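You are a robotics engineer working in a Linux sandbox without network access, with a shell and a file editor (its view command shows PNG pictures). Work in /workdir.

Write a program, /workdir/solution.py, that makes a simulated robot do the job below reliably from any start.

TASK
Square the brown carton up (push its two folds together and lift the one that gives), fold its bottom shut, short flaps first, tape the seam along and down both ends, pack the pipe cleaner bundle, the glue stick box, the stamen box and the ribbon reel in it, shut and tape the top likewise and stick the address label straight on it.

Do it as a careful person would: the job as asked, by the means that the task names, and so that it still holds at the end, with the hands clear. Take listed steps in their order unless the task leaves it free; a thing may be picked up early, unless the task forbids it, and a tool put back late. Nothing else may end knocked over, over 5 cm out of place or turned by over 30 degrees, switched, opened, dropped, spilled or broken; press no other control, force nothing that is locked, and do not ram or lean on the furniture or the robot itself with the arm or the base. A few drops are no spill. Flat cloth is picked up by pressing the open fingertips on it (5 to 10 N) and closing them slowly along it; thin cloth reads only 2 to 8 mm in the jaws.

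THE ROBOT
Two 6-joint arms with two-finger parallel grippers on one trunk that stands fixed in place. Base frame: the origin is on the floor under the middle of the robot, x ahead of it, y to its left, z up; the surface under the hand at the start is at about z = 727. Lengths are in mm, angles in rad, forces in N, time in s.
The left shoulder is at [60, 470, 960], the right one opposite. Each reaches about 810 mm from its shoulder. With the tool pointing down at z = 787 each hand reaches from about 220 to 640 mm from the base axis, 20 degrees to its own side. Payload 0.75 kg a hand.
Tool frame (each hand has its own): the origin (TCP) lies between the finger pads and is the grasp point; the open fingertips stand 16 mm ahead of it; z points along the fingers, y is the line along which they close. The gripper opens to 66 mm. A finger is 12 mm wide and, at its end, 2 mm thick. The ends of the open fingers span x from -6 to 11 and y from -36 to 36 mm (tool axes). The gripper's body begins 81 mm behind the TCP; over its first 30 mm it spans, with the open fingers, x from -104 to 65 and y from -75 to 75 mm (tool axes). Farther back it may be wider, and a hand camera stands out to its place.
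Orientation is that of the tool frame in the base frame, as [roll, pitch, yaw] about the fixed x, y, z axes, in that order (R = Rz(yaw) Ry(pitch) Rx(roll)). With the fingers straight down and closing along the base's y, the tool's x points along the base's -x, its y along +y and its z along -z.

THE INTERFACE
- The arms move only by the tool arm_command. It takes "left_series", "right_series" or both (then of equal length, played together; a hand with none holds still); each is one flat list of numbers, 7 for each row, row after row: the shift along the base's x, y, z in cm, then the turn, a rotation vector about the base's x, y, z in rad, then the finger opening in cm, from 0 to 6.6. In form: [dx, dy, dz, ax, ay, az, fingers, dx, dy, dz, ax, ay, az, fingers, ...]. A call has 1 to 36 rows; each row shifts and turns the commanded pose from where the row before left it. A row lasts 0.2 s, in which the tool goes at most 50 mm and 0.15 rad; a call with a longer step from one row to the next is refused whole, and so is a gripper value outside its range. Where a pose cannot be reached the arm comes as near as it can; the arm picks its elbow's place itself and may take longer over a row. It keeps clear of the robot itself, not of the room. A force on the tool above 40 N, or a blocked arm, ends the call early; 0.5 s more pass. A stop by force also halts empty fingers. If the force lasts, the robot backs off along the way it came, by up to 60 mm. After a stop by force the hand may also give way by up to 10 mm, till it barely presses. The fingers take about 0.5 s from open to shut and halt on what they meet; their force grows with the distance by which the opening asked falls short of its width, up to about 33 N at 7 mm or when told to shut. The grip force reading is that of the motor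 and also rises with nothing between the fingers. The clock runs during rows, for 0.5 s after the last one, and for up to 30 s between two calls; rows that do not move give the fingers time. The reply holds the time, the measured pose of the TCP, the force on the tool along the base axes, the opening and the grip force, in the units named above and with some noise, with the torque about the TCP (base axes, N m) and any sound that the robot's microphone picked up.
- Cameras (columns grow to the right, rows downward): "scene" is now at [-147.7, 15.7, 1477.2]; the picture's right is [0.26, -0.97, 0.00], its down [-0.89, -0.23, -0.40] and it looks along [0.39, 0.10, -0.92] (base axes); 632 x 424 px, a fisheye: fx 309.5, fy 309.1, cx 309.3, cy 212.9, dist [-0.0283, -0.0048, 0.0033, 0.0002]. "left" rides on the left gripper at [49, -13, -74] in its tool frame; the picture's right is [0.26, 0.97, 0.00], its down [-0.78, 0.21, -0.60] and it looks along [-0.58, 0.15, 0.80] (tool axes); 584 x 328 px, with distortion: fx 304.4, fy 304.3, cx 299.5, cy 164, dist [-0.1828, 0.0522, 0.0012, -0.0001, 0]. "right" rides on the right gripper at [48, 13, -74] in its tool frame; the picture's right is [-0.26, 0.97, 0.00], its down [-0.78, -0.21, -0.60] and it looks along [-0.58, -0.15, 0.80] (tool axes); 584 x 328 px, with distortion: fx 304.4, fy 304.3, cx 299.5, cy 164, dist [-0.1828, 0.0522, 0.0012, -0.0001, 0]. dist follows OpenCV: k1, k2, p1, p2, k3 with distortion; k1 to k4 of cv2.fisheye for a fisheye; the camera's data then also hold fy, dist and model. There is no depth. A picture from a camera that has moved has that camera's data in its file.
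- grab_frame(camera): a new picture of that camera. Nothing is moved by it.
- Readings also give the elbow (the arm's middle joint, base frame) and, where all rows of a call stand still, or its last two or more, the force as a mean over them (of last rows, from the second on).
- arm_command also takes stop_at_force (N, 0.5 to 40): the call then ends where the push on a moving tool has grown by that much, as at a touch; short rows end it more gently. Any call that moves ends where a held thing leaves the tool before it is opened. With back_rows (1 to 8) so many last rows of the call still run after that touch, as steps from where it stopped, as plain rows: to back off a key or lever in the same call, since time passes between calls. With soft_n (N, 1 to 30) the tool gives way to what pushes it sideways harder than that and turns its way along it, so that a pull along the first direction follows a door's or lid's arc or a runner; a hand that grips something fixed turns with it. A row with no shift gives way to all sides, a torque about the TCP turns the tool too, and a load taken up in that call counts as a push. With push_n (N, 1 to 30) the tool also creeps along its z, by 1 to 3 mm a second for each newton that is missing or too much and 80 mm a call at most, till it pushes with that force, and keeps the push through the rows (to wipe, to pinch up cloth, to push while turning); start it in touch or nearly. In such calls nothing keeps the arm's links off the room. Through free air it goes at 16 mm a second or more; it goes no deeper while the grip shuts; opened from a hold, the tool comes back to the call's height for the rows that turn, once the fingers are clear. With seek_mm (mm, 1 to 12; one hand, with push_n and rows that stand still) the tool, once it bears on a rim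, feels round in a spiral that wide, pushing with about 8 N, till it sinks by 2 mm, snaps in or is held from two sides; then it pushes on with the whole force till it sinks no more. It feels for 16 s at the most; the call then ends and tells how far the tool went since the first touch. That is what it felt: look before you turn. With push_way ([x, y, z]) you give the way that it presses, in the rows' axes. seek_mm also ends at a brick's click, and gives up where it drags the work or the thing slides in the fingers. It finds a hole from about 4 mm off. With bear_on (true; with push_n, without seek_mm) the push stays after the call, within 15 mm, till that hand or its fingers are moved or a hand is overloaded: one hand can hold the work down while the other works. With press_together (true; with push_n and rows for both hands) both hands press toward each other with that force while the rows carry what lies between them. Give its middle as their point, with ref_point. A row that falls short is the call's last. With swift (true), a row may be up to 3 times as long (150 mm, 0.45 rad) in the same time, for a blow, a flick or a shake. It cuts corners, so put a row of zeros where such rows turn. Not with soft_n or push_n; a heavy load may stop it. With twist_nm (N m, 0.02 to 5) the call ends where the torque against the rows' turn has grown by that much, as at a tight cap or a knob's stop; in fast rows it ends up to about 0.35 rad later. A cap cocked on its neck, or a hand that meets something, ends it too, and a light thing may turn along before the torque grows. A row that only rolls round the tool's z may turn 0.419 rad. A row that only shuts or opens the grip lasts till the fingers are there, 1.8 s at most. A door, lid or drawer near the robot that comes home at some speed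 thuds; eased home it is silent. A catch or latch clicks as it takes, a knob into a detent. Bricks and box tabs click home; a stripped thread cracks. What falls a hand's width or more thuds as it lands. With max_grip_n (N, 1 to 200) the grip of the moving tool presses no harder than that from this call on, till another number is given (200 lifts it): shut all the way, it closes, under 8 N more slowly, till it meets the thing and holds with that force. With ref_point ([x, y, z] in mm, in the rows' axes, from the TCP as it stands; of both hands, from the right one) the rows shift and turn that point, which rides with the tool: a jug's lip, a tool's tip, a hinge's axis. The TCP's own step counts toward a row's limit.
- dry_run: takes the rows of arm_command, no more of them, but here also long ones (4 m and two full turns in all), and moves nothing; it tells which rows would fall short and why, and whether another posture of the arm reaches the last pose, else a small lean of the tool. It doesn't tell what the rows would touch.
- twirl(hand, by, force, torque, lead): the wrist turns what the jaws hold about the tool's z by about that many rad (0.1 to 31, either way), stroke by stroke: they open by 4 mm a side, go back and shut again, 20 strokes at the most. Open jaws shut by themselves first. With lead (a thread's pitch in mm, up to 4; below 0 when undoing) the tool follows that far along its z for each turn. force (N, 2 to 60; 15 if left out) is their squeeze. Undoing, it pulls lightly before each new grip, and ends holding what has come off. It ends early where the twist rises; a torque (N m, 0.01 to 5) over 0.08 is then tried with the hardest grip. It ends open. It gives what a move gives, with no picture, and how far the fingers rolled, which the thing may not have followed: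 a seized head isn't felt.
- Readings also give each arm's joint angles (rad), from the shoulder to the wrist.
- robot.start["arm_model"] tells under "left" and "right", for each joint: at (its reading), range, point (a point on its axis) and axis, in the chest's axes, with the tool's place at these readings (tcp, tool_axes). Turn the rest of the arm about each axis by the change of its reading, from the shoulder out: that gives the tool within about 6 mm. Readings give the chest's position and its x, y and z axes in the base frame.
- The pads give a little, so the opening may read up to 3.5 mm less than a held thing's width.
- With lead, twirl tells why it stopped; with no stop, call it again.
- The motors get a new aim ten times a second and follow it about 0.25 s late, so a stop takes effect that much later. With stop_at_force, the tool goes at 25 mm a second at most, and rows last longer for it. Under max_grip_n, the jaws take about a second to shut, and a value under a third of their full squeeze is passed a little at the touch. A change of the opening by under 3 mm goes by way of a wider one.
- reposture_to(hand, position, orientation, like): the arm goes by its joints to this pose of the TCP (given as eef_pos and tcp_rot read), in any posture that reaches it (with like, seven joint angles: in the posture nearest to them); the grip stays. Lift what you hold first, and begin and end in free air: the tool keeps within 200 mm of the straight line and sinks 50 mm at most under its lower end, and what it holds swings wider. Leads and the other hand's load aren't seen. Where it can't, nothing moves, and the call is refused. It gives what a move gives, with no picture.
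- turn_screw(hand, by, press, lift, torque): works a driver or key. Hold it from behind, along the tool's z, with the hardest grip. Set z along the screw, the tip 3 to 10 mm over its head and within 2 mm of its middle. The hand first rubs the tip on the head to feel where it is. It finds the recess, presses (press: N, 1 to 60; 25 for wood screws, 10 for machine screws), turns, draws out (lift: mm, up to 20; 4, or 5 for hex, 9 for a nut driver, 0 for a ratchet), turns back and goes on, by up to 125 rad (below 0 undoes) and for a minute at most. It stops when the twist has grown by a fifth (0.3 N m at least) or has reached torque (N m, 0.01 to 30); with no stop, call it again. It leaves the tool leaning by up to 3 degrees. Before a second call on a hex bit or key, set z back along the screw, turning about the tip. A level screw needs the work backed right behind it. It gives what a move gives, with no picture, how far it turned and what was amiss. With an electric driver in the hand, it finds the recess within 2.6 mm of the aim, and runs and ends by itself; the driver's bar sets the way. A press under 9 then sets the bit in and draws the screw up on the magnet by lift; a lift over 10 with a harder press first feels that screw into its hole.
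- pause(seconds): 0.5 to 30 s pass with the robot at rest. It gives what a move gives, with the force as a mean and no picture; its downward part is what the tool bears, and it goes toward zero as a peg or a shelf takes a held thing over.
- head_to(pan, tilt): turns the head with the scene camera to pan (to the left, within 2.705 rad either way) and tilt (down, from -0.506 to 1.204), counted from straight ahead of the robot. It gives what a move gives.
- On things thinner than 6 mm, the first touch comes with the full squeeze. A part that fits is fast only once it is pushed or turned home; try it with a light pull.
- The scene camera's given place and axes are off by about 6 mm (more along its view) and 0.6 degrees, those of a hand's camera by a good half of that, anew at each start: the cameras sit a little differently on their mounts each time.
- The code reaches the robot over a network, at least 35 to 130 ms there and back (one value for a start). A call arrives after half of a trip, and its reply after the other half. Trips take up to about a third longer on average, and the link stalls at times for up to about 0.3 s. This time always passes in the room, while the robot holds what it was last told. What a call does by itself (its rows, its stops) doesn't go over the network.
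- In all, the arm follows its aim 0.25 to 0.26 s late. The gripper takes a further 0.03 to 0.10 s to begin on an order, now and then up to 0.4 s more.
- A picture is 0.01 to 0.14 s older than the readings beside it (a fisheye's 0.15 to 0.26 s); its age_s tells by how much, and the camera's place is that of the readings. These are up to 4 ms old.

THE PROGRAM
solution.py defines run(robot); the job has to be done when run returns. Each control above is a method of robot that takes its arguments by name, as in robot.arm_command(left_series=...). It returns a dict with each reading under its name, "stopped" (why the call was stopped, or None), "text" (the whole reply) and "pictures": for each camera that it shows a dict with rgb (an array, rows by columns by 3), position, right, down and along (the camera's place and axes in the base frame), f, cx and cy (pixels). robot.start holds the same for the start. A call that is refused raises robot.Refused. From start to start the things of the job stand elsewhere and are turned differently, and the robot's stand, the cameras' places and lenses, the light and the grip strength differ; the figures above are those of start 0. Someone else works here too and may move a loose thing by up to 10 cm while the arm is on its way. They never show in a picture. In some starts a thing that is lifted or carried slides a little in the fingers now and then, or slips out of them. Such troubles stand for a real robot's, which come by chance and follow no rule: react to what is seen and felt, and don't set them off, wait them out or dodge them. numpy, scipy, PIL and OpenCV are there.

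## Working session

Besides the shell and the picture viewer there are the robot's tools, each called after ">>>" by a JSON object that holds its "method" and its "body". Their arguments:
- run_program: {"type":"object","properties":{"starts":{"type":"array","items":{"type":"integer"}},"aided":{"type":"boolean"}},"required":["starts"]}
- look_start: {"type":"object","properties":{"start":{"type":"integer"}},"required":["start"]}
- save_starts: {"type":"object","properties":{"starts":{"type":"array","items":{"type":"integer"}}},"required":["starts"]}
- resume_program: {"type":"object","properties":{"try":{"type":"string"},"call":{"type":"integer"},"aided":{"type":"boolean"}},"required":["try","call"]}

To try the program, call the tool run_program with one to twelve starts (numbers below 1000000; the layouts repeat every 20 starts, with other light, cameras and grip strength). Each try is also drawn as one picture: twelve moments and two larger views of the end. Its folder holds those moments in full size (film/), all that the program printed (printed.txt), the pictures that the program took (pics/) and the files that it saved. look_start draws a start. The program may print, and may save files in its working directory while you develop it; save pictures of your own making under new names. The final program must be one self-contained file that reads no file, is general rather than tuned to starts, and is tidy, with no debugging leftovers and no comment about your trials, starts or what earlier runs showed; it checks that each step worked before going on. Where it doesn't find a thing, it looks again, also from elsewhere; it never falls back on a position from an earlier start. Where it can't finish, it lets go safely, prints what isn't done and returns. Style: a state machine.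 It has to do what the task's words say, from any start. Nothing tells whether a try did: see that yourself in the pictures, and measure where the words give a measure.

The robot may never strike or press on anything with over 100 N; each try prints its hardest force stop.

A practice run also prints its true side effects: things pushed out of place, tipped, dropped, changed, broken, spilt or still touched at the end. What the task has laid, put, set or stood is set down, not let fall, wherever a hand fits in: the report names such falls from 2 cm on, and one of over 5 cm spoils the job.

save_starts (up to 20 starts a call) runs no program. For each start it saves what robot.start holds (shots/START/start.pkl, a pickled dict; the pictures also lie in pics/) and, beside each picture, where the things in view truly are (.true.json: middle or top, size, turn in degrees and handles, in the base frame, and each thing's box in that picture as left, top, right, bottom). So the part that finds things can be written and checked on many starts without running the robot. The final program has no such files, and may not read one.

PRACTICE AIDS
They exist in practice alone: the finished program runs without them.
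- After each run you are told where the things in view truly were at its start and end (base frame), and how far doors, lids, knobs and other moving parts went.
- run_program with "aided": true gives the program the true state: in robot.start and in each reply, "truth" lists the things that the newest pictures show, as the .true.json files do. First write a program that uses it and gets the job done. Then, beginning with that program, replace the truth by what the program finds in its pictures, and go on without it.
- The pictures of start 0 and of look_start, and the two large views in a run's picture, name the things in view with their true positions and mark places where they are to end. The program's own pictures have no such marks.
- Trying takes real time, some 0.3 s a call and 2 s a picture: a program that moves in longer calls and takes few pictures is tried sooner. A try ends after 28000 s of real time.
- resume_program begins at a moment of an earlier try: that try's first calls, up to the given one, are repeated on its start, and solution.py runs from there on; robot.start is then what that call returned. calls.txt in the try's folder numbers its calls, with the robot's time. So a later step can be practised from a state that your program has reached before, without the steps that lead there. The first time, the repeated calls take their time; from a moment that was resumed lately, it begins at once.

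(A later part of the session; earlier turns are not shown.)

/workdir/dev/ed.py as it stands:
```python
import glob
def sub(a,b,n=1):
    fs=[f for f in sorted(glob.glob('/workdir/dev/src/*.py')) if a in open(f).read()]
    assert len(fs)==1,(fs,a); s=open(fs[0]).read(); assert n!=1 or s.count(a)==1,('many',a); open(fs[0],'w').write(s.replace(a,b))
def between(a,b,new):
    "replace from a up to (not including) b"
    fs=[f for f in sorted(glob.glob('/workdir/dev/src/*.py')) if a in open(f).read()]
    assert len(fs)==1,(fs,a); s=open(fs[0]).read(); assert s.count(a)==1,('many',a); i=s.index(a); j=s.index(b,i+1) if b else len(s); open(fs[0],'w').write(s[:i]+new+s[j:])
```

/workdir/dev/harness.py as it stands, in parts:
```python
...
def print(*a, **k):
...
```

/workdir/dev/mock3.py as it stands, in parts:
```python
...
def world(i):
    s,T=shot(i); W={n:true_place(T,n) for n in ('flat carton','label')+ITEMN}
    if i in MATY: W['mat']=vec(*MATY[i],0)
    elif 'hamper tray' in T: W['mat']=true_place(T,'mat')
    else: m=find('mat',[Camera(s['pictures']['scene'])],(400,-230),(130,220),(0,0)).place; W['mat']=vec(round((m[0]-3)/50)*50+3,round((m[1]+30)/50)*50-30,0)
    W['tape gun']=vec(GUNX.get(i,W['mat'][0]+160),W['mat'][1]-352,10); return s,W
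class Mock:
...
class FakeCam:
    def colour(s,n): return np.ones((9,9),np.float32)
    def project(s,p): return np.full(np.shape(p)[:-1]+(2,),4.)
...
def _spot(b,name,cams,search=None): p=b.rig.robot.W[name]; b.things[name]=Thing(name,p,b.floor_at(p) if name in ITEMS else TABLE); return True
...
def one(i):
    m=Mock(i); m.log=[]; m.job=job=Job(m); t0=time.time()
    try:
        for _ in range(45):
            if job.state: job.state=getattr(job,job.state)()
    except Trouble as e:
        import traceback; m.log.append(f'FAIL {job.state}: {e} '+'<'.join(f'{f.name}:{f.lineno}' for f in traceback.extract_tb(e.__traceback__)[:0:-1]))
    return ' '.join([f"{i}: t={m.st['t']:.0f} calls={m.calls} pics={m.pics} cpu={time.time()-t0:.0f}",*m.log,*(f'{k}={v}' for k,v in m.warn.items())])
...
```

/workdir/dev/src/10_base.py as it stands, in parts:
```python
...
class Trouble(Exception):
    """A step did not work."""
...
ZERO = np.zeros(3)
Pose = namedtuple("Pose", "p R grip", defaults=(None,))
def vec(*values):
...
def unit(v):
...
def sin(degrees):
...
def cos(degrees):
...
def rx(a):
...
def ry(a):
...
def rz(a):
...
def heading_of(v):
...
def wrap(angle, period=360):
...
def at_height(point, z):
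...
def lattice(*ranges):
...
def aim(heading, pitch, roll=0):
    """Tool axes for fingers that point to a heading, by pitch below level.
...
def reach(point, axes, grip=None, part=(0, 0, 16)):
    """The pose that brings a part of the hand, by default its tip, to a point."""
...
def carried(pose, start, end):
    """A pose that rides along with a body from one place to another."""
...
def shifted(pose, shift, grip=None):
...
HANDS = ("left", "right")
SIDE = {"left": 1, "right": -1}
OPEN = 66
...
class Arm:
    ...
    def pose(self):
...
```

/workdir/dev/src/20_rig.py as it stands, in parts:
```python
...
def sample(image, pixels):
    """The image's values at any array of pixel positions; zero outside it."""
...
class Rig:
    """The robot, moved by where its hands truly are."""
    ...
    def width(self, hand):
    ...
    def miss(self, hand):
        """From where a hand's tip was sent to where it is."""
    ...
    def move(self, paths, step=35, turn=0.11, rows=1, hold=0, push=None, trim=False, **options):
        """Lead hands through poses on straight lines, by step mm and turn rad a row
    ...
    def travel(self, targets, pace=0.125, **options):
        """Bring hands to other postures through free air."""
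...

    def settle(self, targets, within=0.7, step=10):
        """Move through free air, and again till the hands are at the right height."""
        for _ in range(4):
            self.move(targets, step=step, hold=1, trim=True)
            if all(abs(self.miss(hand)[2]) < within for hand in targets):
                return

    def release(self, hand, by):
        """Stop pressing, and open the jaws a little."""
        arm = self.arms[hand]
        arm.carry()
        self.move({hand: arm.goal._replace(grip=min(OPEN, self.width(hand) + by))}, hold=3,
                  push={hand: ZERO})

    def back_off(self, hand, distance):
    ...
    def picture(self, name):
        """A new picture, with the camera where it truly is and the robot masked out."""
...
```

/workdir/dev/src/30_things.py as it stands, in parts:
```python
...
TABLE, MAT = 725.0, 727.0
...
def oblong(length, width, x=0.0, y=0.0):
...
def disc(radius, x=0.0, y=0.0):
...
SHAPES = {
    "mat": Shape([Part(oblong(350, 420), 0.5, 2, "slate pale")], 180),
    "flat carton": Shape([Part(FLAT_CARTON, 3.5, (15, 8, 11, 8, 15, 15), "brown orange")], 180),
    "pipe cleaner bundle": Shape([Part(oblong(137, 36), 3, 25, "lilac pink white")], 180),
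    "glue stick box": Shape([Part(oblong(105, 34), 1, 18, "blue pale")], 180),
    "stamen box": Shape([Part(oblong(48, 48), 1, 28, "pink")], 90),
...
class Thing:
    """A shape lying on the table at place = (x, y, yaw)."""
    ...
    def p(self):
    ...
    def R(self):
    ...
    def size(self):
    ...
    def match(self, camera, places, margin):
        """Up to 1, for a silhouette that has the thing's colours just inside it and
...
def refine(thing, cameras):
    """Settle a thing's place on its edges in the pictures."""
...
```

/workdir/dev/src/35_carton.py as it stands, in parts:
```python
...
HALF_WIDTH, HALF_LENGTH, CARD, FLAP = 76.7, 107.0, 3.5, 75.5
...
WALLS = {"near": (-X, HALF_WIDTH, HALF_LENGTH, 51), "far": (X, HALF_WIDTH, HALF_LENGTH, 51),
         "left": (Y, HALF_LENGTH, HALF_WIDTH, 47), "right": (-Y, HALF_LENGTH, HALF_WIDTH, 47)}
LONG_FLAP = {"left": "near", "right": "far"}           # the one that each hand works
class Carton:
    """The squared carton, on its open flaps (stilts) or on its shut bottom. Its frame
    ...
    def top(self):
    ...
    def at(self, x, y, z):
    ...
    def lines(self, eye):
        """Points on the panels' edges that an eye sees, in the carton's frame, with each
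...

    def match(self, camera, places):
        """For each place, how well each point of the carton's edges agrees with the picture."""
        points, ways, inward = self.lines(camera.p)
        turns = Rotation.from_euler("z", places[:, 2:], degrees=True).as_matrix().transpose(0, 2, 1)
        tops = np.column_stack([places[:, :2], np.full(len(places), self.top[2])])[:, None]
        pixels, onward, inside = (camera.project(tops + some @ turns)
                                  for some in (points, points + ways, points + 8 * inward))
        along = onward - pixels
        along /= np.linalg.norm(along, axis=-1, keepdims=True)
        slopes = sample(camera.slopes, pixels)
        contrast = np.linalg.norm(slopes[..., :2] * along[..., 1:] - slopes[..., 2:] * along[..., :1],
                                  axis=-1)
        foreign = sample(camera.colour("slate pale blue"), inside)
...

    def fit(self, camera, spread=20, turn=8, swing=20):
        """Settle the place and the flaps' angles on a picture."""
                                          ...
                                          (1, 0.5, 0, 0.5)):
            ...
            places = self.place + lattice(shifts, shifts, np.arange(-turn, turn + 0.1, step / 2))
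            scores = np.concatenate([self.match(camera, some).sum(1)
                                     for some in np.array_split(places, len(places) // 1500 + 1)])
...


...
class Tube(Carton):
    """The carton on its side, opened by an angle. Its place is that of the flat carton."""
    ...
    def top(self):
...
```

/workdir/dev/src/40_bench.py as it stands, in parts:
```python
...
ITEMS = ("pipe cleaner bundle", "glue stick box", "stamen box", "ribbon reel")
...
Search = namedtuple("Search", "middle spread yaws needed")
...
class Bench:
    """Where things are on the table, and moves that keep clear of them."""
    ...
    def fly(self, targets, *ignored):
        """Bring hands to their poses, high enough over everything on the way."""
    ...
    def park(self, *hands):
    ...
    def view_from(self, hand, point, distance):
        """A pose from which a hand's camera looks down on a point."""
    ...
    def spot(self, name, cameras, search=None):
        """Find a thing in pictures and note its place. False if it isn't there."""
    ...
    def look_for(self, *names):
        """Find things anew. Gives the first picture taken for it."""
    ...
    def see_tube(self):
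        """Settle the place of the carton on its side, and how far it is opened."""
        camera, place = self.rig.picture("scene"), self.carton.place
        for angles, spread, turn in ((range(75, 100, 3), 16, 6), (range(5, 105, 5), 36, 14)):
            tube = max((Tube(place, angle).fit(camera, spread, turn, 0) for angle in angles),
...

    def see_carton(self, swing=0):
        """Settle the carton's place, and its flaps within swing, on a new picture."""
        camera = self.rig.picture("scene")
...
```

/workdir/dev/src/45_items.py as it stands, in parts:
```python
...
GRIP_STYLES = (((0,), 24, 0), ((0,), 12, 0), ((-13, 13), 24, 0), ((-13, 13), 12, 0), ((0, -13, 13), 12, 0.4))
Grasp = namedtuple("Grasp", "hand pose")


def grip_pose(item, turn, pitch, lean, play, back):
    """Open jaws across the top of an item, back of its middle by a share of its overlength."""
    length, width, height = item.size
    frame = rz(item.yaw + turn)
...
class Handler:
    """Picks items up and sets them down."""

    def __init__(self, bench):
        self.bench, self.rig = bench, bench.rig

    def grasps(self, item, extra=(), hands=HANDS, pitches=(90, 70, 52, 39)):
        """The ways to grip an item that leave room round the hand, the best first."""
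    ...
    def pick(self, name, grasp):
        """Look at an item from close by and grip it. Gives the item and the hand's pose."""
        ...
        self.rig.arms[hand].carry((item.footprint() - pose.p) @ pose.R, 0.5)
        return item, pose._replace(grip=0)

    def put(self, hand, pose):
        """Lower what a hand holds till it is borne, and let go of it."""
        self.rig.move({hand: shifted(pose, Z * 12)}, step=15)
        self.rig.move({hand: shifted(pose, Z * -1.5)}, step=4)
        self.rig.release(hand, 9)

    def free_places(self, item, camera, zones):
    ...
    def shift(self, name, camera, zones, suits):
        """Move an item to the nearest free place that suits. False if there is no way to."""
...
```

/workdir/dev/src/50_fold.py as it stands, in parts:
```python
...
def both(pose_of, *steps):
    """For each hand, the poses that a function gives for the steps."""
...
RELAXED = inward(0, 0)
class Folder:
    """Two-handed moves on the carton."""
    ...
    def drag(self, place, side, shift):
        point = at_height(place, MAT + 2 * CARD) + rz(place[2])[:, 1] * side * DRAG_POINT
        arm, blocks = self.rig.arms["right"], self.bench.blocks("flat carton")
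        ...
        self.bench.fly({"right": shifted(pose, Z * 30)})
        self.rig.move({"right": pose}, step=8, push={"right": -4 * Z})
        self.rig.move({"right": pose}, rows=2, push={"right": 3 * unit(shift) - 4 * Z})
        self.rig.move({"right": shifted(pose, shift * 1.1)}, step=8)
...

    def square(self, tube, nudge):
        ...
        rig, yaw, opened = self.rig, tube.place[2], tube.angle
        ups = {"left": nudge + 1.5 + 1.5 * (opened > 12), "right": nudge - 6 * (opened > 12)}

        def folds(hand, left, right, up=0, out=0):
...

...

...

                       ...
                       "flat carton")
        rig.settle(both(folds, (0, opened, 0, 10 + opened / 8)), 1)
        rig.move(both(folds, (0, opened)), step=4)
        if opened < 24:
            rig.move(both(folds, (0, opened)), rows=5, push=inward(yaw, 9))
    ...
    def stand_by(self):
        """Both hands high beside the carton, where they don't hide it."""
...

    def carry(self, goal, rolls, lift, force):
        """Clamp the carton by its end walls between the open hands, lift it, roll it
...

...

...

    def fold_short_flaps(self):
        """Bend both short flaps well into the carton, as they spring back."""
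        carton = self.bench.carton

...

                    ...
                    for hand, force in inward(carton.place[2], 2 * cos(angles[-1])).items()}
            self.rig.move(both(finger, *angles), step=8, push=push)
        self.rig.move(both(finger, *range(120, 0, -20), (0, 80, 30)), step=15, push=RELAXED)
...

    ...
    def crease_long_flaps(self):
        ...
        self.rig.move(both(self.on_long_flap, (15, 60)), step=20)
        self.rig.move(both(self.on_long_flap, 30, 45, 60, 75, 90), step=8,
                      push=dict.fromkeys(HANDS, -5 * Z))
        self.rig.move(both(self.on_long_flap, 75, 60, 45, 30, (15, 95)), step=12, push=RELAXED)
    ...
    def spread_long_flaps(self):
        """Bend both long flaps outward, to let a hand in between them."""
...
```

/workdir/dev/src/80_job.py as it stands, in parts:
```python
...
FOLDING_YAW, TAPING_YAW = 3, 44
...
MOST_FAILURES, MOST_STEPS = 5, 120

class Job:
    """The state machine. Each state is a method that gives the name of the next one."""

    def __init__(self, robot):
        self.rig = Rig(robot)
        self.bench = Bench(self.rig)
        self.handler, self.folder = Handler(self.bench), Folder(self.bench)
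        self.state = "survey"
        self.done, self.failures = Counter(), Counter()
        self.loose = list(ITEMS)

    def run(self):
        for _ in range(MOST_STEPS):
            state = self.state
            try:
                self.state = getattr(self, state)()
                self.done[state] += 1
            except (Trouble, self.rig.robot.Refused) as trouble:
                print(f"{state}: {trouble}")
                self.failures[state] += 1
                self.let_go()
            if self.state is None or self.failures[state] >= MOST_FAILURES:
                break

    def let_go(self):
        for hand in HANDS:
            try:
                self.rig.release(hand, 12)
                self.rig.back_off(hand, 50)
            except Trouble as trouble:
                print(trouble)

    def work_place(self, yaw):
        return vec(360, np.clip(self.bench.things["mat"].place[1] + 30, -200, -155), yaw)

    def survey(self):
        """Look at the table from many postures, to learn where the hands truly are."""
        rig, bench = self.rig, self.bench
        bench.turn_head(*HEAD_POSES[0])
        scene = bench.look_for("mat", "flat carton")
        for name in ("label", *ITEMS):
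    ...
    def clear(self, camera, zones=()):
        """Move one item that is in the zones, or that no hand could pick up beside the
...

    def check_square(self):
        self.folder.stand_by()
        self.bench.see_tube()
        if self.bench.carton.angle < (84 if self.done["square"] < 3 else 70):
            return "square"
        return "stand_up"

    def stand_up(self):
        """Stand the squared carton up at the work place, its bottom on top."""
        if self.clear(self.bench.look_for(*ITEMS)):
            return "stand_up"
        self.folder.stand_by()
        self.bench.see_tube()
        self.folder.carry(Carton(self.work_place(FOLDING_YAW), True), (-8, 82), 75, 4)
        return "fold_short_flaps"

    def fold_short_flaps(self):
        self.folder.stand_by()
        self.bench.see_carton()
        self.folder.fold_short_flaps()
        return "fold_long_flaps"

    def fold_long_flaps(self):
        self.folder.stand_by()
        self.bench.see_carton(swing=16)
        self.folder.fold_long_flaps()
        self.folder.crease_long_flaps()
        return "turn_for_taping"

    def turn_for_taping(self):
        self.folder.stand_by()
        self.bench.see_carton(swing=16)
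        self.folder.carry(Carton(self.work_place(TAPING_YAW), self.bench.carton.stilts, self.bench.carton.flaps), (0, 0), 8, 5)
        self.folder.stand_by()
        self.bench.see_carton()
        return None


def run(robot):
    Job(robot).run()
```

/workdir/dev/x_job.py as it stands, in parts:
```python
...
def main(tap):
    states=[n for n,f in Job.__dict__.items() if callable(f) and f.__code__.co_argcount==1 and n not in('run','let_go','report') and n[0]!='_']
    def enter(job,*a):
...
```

View /tmp/a.png

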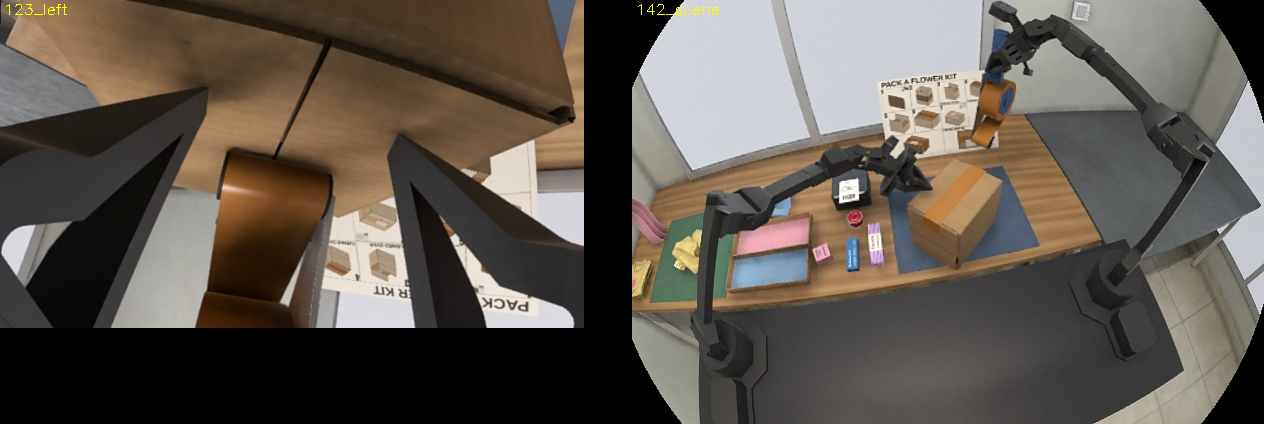

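```bash
cd /workdir/dev; export OMP_NUM_THREADS=1
cat > /tmp/e.py <<'E'
exec(open('/workdir/dev/ed.py').read())
between('    def settle(self, targets','    def release(self','')
sub('''        rig.settle(both(folds, (0, opened, 0, 10 + opened / 8)), 1)
        rig.move(both(folds, (0, opened)), step=4)
''','''        wanted = {hand: folds(hand, 0, opened).p[2] for hand in HANDS}
        for _ in range(4):
            rig.move(both(folds, (0, opened, 0, 11 + opened / 8)), step=6)
            rig.move(both(folds, (0, opened, 0, 1)), step=4)
            errors = {hand: rig.arms[hand].pose().p[2] - wanted[hand] for hand in HANDS}
            if max(map(abs, errors.values())) < 1.2 + opened / 30:
                break
            for hand in HANDS:
                ups[hand] -= 0.8 * errors[hand]
''')
sub('"right": nudge - 6 * (opened > 12)}','"right": nudge + 0.6 - 5 * (opened > 12)}')
sub('''        self.rig.move({"right": pose}, step=8, push={"right": -4 * Z})
        self.rig.move({"right": pose}, rows=2, push={"right": 3 * unit(shift) - 4 * Z})''','''        self.rig.lower("right", pose, 6)
        self.rig.move({"right": pose}, rows=2, push={"right": 3 * unit(shift) - 6 * Z})''')
sub("point = at_height(place, MAT + 2 * CARD) +","point = at_height(place, MAT + 2 * CARD + 1.5) +")
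sub('''    def release(self, hand, by):''','''    def lower(self, hand, pose, force=0):
        """Bring a hand down on something, slowly at the end, and press on it."""
        self.move({hand: shifted(pose, Z * 10)}, step=16)
        self.move({hand: pose}, rows=4 + round(force / 3), push={hand: -force * Z})

    def release(self, hand, by):''')
sub('''        self.rig.move({hand: shifted(pose, Z * 12)}, step=15)
        self.rig.move({hand: shifted(pose, Z * -1.5)}, step=4)
        self.rig.release(hand, 9)
''','''        self.rig.lower(hand, shifted(pose, -1.5 * Z))
        self.rig.release(hand, 9)

    def put_back(self, hand):
        self.bench.fly({hand: shifted(self.taken_at, Z * 35)})
        self.put(hand, self.taken_at)
''')
sub('''        return item, pose._replace(grip=0)
''','''        self.taken_at = pose._replace(grip=0)
        return item, self.taken_at
''')
sub('''    """Picks items up and sets them down."""

    def __init__(self, bench):
        self.bench, self.rig = bench, bench.rig
''','''    """Picks items up and sets them down."""

    def __init__(self, bench):
        self.bench, self.rig = bench, bench.rig
        self.taken_at = None
''')
between('    def carry(self, goal, rolls, lift, force):','    def fold_short_flaps(self):\n        """Bend','''    def carry(self, goal, lift, rolls=(0, 0), force=8):
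        """Clamp the carton by its end walls, between the left hand's two fingertips and the
        right one's shut tip. Lift it, take it to the goal, roll it and set it down."""
        rig, carton = self.rig, self.bench.carton
        first, last = carton.place[2], goal.place[2]
        high = max(carton.middle[2], goal.middle[2]) + lift

        def clamp(hand, share, roll, z, out=-1):
            yaw = first + share * (last - first)
            frame, pitch = rz(yaw) @ ry(roll), np.interp(yaw, (5, 20), (44, 66)) * cos(roll)
            wall = frame[:, 1] * SIDE[hand] * (HALF_LENGTH + 2 + 5 * abs(sin(pitch)) + out)
            return reach(at_height(carton.middle + share * (goal.middle - carton.middle), z) + wall,
                         frame @ aim(-90 * SIDE[hand], pitch), OPEN if hand == "left" else 0)

        start, end = (0, rolls[0], carton.middle[2]), (1, rolls[1], goal.middle[2] - 1)
        self.bench.fly({hand: shifted(clamp(hand, *start, 35), 10 * Z) for hand in HANDS})
        rig.move(both(clamp, (*start, 15), start), step=8)
        rig.move(both(clamp, start), rows=5, push=inward(first, force))
        rig.move(both(clamp, (0, rolls[0], high)), step=12)
        rig.move(both(clamp, *((share, rolls[0], high) for share in np.linspace(0, 1, 9)[1:])), step=15,
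                 push=inward(last, force))
        if np.ptp(rolls):
            rig.move(both(clamp, *((1, roll, high) for roll in np.linspace(*rolls, 13)[1:])), step=15)
        rig.move(both(clamp, (1, rolls[1], min(high, end[2] + 12))), step=15)
        rig.move(both(clamp, end), step=3)
        self.bench.carton = goal
        rig.move(both(clamp, end), rows=5, push=RELAXED)
        rig.move(both(clamp, (*end, 12), (1, rolls[1], end[2] + 15, 45)), step=12)

''')
sub('''        self.rig.move(both(self.on_long_flap, 30, 45, 60, 75, 90), step=8,
''','''        self.rig.move(both(self.on_long_flap, 30, 45, 60, 75, 90), step=8, hold=12,
''')
sub("self.rig.move(both(finger, *angles), step=8, push=push)","self.rig.move(both(finger, *angles), step=8, hold=angles[-1] // 100 * 10, push=push)")
sub('''    def match(self, camera, places):
        """For each place, how well each point of the carton's edges agrees with the picture."""
        points, ways, inward = self.lines(camera.p)
''','''    def match(self, camera, places, stride=1):
        """For each place, how well each point of the carton's edges agrees with the picture."""
        points, ways, inward = (some[::stride] for some in self.lines(camera.p))
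''')
sub("self.match(camera, some).sum(1)","self.match(camera, some, 1 + spread // 30).sum(1)")
sub("((range(75, 100, 3), 16, 6), (range(5, 105, 5), 36, 14)):","((range(75, 100, 3), 20, 6), (range(5, 105, 5), 36, 14),\n                                     (range(66, 100, 8), 112, 20)):")
E
python3 /tmp/e.py
cat >> src/45_items.py <<'E'

    def packing_grasps(self, item):
        return self.grasps(item, hands=("right",), pitches=(SLOTS[item.name].pitch,))

    def stowed(self, item, pose):
        """The pose in which a hand that grips an item like this sets it down in its slot."""
        slot, carton = SLOTS[item.name], self.bench.carton
        turn, lean = heading_of(pose.R[:, 1]) - 90 - item.yaw, math.degrees(math.asin(pose.R[2, 1]))
        tilt, heading = min(((slot.lean - lean * cos(heading), heading) for heading in slot.headings),
                            key=lambda way: round(abs(way[0])))
        floor = MAT + CARD * (2 if slot.y else 1) + item.size[1] / 2 * abs(sin(tilt))
        return carried(pose, item, Pose(at_height(carton.at(slot.x, slot.y, 0), floor),
                                        carton.R @ rx(tilt) @ rz(heading - turn)))

    def pack(self, name, grasp):
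        end = self.stowed(*self.pick(name, grasp))
        above = shifted(end, Z * 190)
        self.bench.fly({"right": above})
        self.rig.move({"right": shifted(end, Z * 125)}, step=20, trim=True)
        self.put("right", end)
        self.rig.move({"right": above._replace(grip=None)}, step=22)

    def see_packed(self, names):
        """Those of the items that show in their slots."""
        carton = self.bench.carton
        self.bench.fly({"right": self.bench.view_from("right", at_height(carton.top, MAT), 330)})
        camera, seen = self.rig.picture("right"), []
        for name in names:
            slot, part = SLOTS[name], SHAPES[name].parts[0]
            around = lattice(range(-24, 25, 4), range(-24, 25, 4), (part.high - 98,)) + (slot.x, slot.y, 0)
            if sample(camera.colour(part.colours), camera.project(carton.top + around @ carton.R.T)).mean() > 0.15:
                seen.append(name)
        return seen
E
python3 - <<'E'
exec(open('/workdir/dev/ed.py').read())
sub('''Grasp = namedtuple("Grasp", "hand pose")
''','''Grasp = namedtuple("Grasp", "hand pose")
# Each item's place in the carton, and how the hand stands there to fit between the flaps.
Slot = namedtuple("Slot", "x y headings pitch lean")
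SLOTS = dict(zip(ITEMS, (Slot(0, -56, (0, 180), 86, -18), Slot(0, 55, (0, 180), 86, 18),
                         Slot(-33, 0, (180,), 78, 0), Slot(33, 0, (0,), 78, 0))))
''')
E
cat > src/60_tape.py <<'E'


# ------------------------------------------------------------------ taping

# The gun's frame here has its origin in the middle of the roller.
ROLLER_HEIGHT, ROLLER = 29, 12.5
GUN_GRIP = Pose(vec(-192, 32.3, -7), aim(0, 48, 180))
GUN_WEIGHT, GUN_MIDDLE = 5, vec(-117, 42, 0)
GUN_OUTLINE = np.array([(*corner, z) for z in (-27, 27) for corner in
                        np.vstack([disc(54, -103, 60)[::3], disc(ROLLER)[::5], oblong(130, 22, -228, 32)])])
END_WALL = HALF_LENGTH + CARD / 2 + ROLLER       # the roller's y on an end wall
TAIL = 52                                        # how far down the tape goes there


def swivelled(grip, angle, slide=0):
    """A grip on the gun after that has turned between the pads and slid along its handle."""
    return reach(grip.p + 9 * grip.R[:, 2] + X * slide, ry(-angle) @ grip.R, part=9 * Z)


class Taper:
    """Works the tape gun with the right hand, while the left one holds the carton."""

    def __init__(self, bench):
        self.bench, self.rig = bench, bench.rig
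        self.grip = GUN_GRIP
        self.home = None

    def hold(self, grip, weight=GUN_WEIGHT):
        self.grip = grip
        outline, middle, roller = ((points - grip.p) @ grip.R for points in (GUN_OUTLINE, GUN_MIDDLE, ZERO))
        self.rig.arms["right"].carry(outline, weight, middle, roller, 2.3)

    def lying(self, gun, tilt=0, up=0, opening=0):
        """The hand's pose on the gun as it lies, or tilted up on its nose."""
        nose, axes = vec(ROLLER, 0, -ROLLER_HEIGHT), gun.R @ ry(tilt)
        return Pose(gun.p + gun.R @ X * ROLLER + Z * up + axes @ (self.grip.p - nose),
                    axes @ self.grip.R, opening)

    def rolling(self, y, z, lean, x=0):
        """The hand's pose with the roller at a point over the carton's top, and the
        handle leaning ahead from upright."""
        carton = self.bench.carton
        axes = carton.R @ rx(-lean) @ np.column_stack([-Z, -Y, -X])
        return Pose(carton.at(x, y, z + CARD / 2) + axes @ self.grip.p, axes @ self.grip.R, 0)

    def fetch(self):
        bench, rig = self.bench, self.rig
        gun = bench.things["tape gun"]
        bench.fly({"right": bench.view_from("right", gun.p + gun.R @ (-170, 45, ROLLER_HEIGHT), 290)})
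        if not bench.spot(gun.name, [rig.picture("right")],
                          Search(gun.p[:2] + (gun.R @ (-103, 60, 0))[:2], 42, (gun.yaw - 15, gun.yaw + 15), 0.45)):
            raise Trouble("the tape gun is no longer where it was")
        gun, self.grip = bench.things[gun.name], GUN_GRIP
        self.home = self.home or gun
        bench.fly({"right": self.lying(gun, 0, 70, 50)})
        rig.move({"right": self.lying(gun, 0, 40, 50)}, step=15, trim=True)
        rig.move({"right": self.lying(gun, 0, 0, 50)}, step=8)
        rig.move({"right": self.lying(gun)}, hold=4, max_grip_n=200)
        if not 18 < rig.width("right") < 27:
            raise Trouble("the fingers missed the tape gun's handle")
        del bench.things[gun.name]
        self.hold(GUN_GRIP)
        rig.move({"right": [self.lying(gun, *step) for step in ((12, 0), (25, 0), (25, 25), (45, 60))]}, step=12)
        self.hold(swivelled(GUN_GRIP, 5))

    def put_back(self):
        self.bench.fly({"right": self.lying(self.home, 45, 60)})
        self.rig.move({"right": self.lying(self.home, 0, 30)}, step=15)
        self.rig.move({"right": self.lying(self.home, 0, 3)}, step=4)
        self.hold(self.grip, 1)
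        self.rig.move({"right": self.lying(self.home)}, rows=2)
        self.rig.release("right", 28)
        self.bench.things["tape gun"] = self.home
        self.rig.move({"right": self.lying(self.home, 0, 80, None)}, step=20)

    def astride(self, z):
        """The open left hand with a fingertip on each long flap."""
        carton = self.bench.carton
        return reach(carton.at(0, 60, z + CARD / 2), carton.R @ aim(-90, 55), OPEN)

    def aside(self, x, y, z):
        """The shut left hand on the far flap, out of the gun's way."""
        return reach(self.bench.carton.at(x, y, z + CARD / 2), aim(-100, 35, -90), 0)

    def shut_flaps(self):
        self.bench.fly({"left": self.astride(85)})
        self.rig.move({"left": self.astride(3)}, step=6, push={"left": -12 * Z})
        if self.rig.miss("left")[2] > 9:
            raise Trouble("the flaps do not lie flat")

    def see_roller(self):
        """Show the roller to the left hand's camera, to learn how the gun sits in the jaws."""
        self.rig.move({"right": [self.rolling(-150, 35, 0), self.rolling(-25, 28, 0)]}, step=25, hold=1)
        camera, hand = self.rig.picture("left"), self.rig.arms["right"].pose()
        tape = camera.colour("orange")
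        edges = [(vec(a, -ROLLER, side * 24), Z * side) for a in (0, -4, -8) for side in (1, -1)]
        edges += [(vec(ROLLER - 1, -5, z), X) for z in range(-15, 16, 6)]
        points, outward = np.array(edges).transpose(1, 0, 2)

        def agreement(grip):
            inner, outer = (sample(tape, camera.project(
                hand.p + (points + side * np.multiply.outer((0.7, 2, 4), outward) - grip.p) @ grip.R @ hand.R.T))
                for side in (-1, 1))
            return (inner - outer).mean()

        grip = max((swivelled(self.grip, angle, slide) for angle, slide
                    in lattice(np.arange(-9, 9, 0.3), range(-12, 13))), key=agreement)
        if agreement(grip) > 0.4:
            self.hold(grip)
        self.rig.move({"right": self.rolling(-150, 35, 0)}, step=25)

    def tape(self):
        """Roll the tape up one end, along the seam and down the other end, and cut it."""
        rig, carton = self.rig, self.bench.carton

        def roll(force, *steps, **options):
            rig.move({"right": [self.rolling(*step) for step in steps]},
                     push={"right": carton.R @ vec(0, *force)}, **options)

        self.bench.fly({"right": self.rolling(-185, 35, 0)})
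        self.shut_flaps()
        self.see_roller()
        roll((0, 0), (-END_WALL - 16, -TAIL, 0), step=20, trim=True)
        rig.heard.clear()
        roll((4, 0), (-END_WALL, -TAIL, 0), step=3, hold=2)
        roll((4, 0), (-END_WALL, -8, 0), step=6)
        roll((2, 0), (-END_WALL, 2, 0), step=3)
        roll((2, 0), (3 - END_WALL, 18, 0), (-95, 18, 0), (-92, ROLLER, 0), step=3.5)
        roll((2, -8), (-90, ROLLER, 0), rows=4)
        roll((2, -8), (-60, ROLLER, 5), (0, ROLLER, 10), step=7)
        rig.move({"left": self.astride(45)}, step=12, push=RELAXED)
        rig.move({"left": shifted(self.astride(55), carton.R @ (70, 10, 0), 0)})
        rig.travel({"left": self.aside(55, 20, 40)})
        rig.lower("left", self.aside(55, 20, 2), 12)
        roll((1, -8), (50, ROLLER, 25), step=8)
        roll((0.5, -7), (88, ROLLER, 40), step=6)
        roll((0, 0), (100, ROLLER, 45), rows=4)
        roll((0, 0), (END_WALL + 4, ROLLER, 50), (END_WALL + 4, -12, 53), step=4)
        roll((-4, 0), (END_WALL, -14, 53), rows=4)
        roll((-4, 0), (END_WALL, -TAIL, 53), step=5)
        roll((-3, 0), (END_WALL, -TAIL, 35), step=6)
        if "snap" not in rig.heard:
            roll((-3, 0), (END_WALL + 6, -TAIL, 20), step=6)
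        roll((0, 0), (END_WALL + 12, -TAIL, 35), rows=4)
        roll((0, 0), (165, -TAIL, 30), (165, 60, 10), step=20)
        rig.move({"left": self.aside(65, 20, 60)}, step=12, push=RELAXED)
        roll((0, 0), (-190, 80, 0))


# --------------------------------------------------------------- labelling

LABEL_X = -38                                    # the label's place across the carton's top


class Labeller:
    """Takes the label off its feeder by the end that stands out, and sticks it on."""

    def __init__(self, bench):
        self.bench, self.rig = bench, bench.rig

    def peel(self):
        bench, rig = self.bench, self.rig
        label = bench.things["label"]
        close_by = Search(label.p[:2], 21, (label.yaw - 12, label.yaw + 12), 0.45)
        bench.fly({"left": bench.view_from("left", label.p + 75 * Z, 230)})
        if not bench.spot("label", [rig.picture("left")], close_by):
            raise Trouble("the label is no longer where it was")
        label = bench.things["label"]

        def jaws(x, z, opening):
            return reach(label.p + label.R @ (x, 0, 75 + z), aim(label.yaw, 14, -90), opening)

        bench.fly({"left": jaws(-85, 25, 30)})
        rig.move({"left": jaws(-61, 2, 30)}, step=12, trim=True)
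        rig.move({"left": jaws(-33, 0, 30)}, step=6)
        rig.move({"left": jaws(-33, 0, 0)}, hold=4, max_grip_n=200)
        rig.move({"left": [jaws(-46, 1, 0), jaws(-76, 3, 0), jaws(-116, 8, 0)]}, step=6)
        rig.move({"left": jaws(-120, 110, 0)}, step=20)
        if bench.spot("label", [rig.picture("scene")], close_by._replace(spread=7, needed=0.7)):
            raise Trouble("the label stayed on its feeder")

    def stick(self):
        rig, carton = self.rig, self.bench.carton

        def jaws(y, z, opening=0):
            return reach(carton.at(LABEL_X, y, z + CARD / 2), carton.R @ aim(-90, 16, -90), opening)

        def finger(y, z, x=0):
            return reach(carton.at(LABEL_X + x, y, z + CARD / 2), carton.R @ aim(60, 50), 0)

        self.bench.fly({"left": jaws(42, 80), "right": finger(-60, 70)})
        rig.move({"left": jaws(42, 45)}, step=12, trim=True)
        rig.move({"left": jaws(42, 7), "right": finger(-15, 30)}, step=5)
        rig.lower("right", finger(-15, 4), 6)
        rig.move({"left": jaws(42, 11, 10)}, hold=3)
        rig.move({"left": jaws(80, 11, 10)}, step=5)
        rig.move({"left": jaws(150, 70, 10), "right": finger(-15, 25)}, step=20, push=RELAXED)
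        for x, y in ((0, 10), (-15, 35), (15, 35), (15, -20), (-15, -20)):
            rig.move({"right": finger(y, 22, x)}, step=15)
            rig.lower("right", finger(y, 4, x), 6)
            rig.move({"right": finger(y, 22, x)}, step=6, push=RELAXED)

    def see_label(self):
        """By how many degrees the label on the carton is askew."""
        camera = self.bench.see_carton()
        carton = self.bench.carton
        guesses = (Thing("label", at_height(carton.at(LABEL_X + x, 9 + y, 0), carton.place[2] + 90),
                         carton.top[2] + CARD / 2 - 75) for x, y in lattice(*[range(-18, 19, 6)] * 2))
        label = refine(max(guesses, key=lambda guess: guess.match(camera, guess.place, 6)), [camera])
        if label.score < 0.35:
            raise Trouble("the label is not on the carton")
        return abs(wrap(label.yaw - carton.place[2], 90))
E
python3 - <<'E'
exec(open('/workdir/dev/ed.py').read())
between('class Job:','    def work_place','''class Job:
    """The state machine. Each state is a method that gives the name of the next one.
    After a failure it goes on with self.state, which a state may set for that case."""

    def __init__(self, robot):
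        self.rig = Rig(robot)
        self.bench = Bench(self.rig)
        self.handler, self.folder = Handler(self.bench), Folder(self.bench)
        self.taper, self.labeller = Taper(self.bench), Labeller(self.bench)
        self.state = "survey"
        self.done, self.failures = Counter(), Counter()
        self.loose = list(ITEMS)
        self.to_do = ["square the carton up", "shut and tape its bottom", "pack the items",
                      "shut and tape its top", "stick the label on straight"]

    def run(self):
        for _ in range(MOST_STEPS):
            state = self.state
            if self.attempt(state, lambda: setattr(self, "state", getattr(self, state)())):
                self.done[state] += 1
            else:
                self.failures[state] += 1
                self.let_go()
            if self.state is None or self.failures[state] >= MOST_FAILURES:
                break
        self.attempt("park", self.bench.park)
        print("Not done: " + "; ".join(self.to_do) if self.to_do else "The job is done.")

    def attempt(self, name, action, *arguments):
        try:
            action(*arguments)
        except (Trouble, self.rig.robot.Refused) as trouble:
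            print(f"{name}: {trouble}")
            return False
        return True

    def let_go(self):
        """Stop pressing, put back what the hands hold, and draw them away."""
        self.attempt("let go", lambda: self.rig.move({hand: arm.goal for hand, arm in self.rig.arms.items()},
                                                     rows=4, push=RELAXED))
        for hand in HANDS:
            self.attempt("let go", self.free_hand, hand)

    def free_hand(self, hand):
        arm = self.rig.arms[hand]
        if not arm.loaded or self.rig.width(hand) < 12:
            self.rig.release(hand, 6)
        elif arm.weight < 1:
            self.handler.put_back(hand)
        else:
            self.taper.put_back()
        self.rig.back_off(hand, 50)

''')
between('    def check_square(self):','def run(robot):\n    Job','''    def check_square(self):
        self.folder.stand_by()
        self.bench.see_tube()
        return "square" if self.bench.carton.angle < (78 if self.done["square"] < 3 else 70) else "stand_up"

    def see_carton(self, swing=0):
        self.folder.stand_by()
        return self.bench.see_carton(swing)

    def stand_up(self):
        """Stand the squared carton up at the work place, its bottom on top."""
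        if self.clear(self.bench.look_for(*ITEMS)):
            return "stand_up"
        self.folder.stand_by()
        self.bench.see_tube()
        self.folder.carry(Carton(self.work_place(FOLDING_YAW), True), 55, (-8, 82))
        return "check_standing"

    def check_standing(self):
        try:
            self.see_carton()
        except Trouble:
            self.bench.carton = Tube(self.work_place(FOLDING_YAW) - 75 * Y, 90)
            self.state = "check_square"
            raise
        self.to_do.pop(0)
        return "fold_short_flaps"

    def fold_short_flaps(self):
        self.see_carton()
        self.folder.fold_short_flaps()
        return "fold_long_flaps"

    def fold_long_flaps(self):
        self.see_carton(swing=16)
        self.folder.fold_long_flaps()
        return "crease_long_flaps"

    def crease_long_flaps(self):
        self.see_carton(swing=16)
        self.folder.crease_long_flaps()
        return "turn_for_taping"

    def turn_for_taping(self):
        self.see_carton(swing=16)
        carton = self.bench.carton
        goal = Carton(self.work_place(TAPING_YAW), carton.stilts, carton.flaps)
        if (abs(goal.place - carton.place) > (16, 16, 5)).any():
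            self.folder.carry(goal, 8, force=8 if carton.stilts else 10)
        return "fetch_gun"

    def fetch_gun(self):
        if self.failures["fetch_gun"] or "tape gun" not in self.bench.things:
            self.bench.look_for("tape gun")
        self.taper.fetch()
        return "tape"

    def tape(self):
        self.state = "check_tape"
        self.bench.see_carton(swing=8)
        self.taper.tape()
        self.taper.put_back()
        return "check_tape"

    def check_tape(self):
        """The tape has to lie along the whole seam and keep the flaps shut."""
        self.folder.stand_by()
        if not self.bench.see_taped():
            self.state = "turn_for_taping"
            raise Trouble("the tape does not cover the seam")
        self.to_do.pop(0)
        return "turn_over" if self.bench.carton.stilts else "stick_label"

    def turn_over(self):
        self.see_carton()
        self.folder.carry(Carton(self.work_place(FOLDING_YAW), False), 55, (0, 180))
        return "spread_flaps"

    def spread_flaps(self):
        self.see_carton(swing=16)
        if max(self.bench.carton.flaps[name] for name in LONG_FLAP.values()) < -38 + 4 * self.done["spread_flaps"]:
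            return "pack"
        self.folder.spread_long_flaps()
        return "spread_flaps"

    def pack(self):
        """Pack the next item, or have the left hand bring it within the right one's reach."""
        name = self.loose[0]
        camera = self.bench.look_for(*self.loose)
        self.bench.see_carton()
        grasp = next(self.handler.packing_grasps(self.bench.things[name]), None)
        if grasp:
            self.state = "check_packed"
            self.handler.pack(name, grasp)
            return "check_packed"
        if not self.handler.shift(name, camera, (), lambda item: any(self.handler.packing_grasps(item))):
            raise Trouble(f"cannot get the {name} within reach")
        return "pack"

    def check_packed(self):
        if not self.handler.see_packed(self.loose[:1]):
            self.state = "pack"
            raise Trouble(f"the {self.loose[0]} is not in the carton")
        self.loose.pop(0)
        if self.loose:
            return "pack"
        self.to_do.pop(0)
        return "fold_short_flaps"

    def stick_label(self):
        self.bench.look_for("label")
        self.bench.see_carton()
        self.labeller.peel()
        self.state = "check_label"
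        self.labeller.stick()
        return "check_label"

    def check_label(self):
        self.bench.park()
        self.state = "stick_label"
        if self.labeller.see_label() < 10:
            self.to_do.pop(0)
        return None


''')
sub('''    def see_carton(self, swing=0):
        """Settle''','''    def see_taped(self):
        """Whether the carton's upper flaps lie shut with tape along the seam."""
        camera = self.rig.picture("scene")
        shut = Carton(self.carton.place, self.carton.stilts, dict.fromkeys(WALLS, 90)).fit(camera, 28, 10, 0)
        seam = shut.top + lattice((-5, 5), range(-95, 96, 10), (CARD / 2,)) @ shut.R.T
        taped = sample(camera.colour("orange"), camera.project(seam)).mean()
        if taped > 0.3:
            self.carton = shut
        return taped > 0.85

    def see_carton(self, swing=0):
        """Settle''')
E
cat > mock_more.py <<'E'
def _st(b): b.carton.flaps=dict.fromkeys(WALLS,90); return True
Bench.see_taped=_st
def _sr(t): t.rig.move({"right": [t.rolling(-150, 35, 0), t.rolling(-25, 28, 0),t.rolling(-150, 35, 0)]})
Taper.see_roller=_sr
def _sp(h,names): h.bench.fly({"right": h.bench.view_from("right", at_height(h.bench.carton.top, MAT), 330)}); return names
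Handler.see_packed=_sp; Labeller.see_label=lambda l:0
def _spot2(b,name,cams,search=None): return False if search and search.needed==.7 else _spot(b,name,cams,search)
Bench.spot=_spot2
E
sed -i 's/for _ in range(45):/for _ in range(90):/' mock3.py; sed -i "s/n not in('run','let_go','report')/n not in('run','let_go','report','see_carton')/" x_job.py; python3 mock3.py 16 7
```

```text
16: t=677 calls=270 pics=59 cpu=11 drag-1[-20 0]>[ 421 -180 -3] glue>[340 115 0] stam>[340 115 180] ribb>[400 85 45] ribb>[400 85 0] FAIL fold_long_flaps: the left arm would run into a joint's stop move:131<roll:210<fold_long_flaps:222<fold_long_flaps:163 fetch:rroom=-12.0 fetch:rjump=-0.6 roll:hands=21.0 tape:hands=5.4 carry:ljump=-0.7 pick:rroom=-17.3
7: t=639 calls=249 pics=52 cpu=9 pipe>[310 145 0] drag-1[-60 80]>[ 364 -294 3] pipe>[265 145 45] FAIL fold_long_flaps: the right arm would run into a joint's stop move:131<fold_long_flaps:221<fold_long_flaps:163 fetch:rroom=-11.8 roll:hands=20.3 tape:hands=3.9 carry:ljump=-1.0 pick:rroom=-17.6
```

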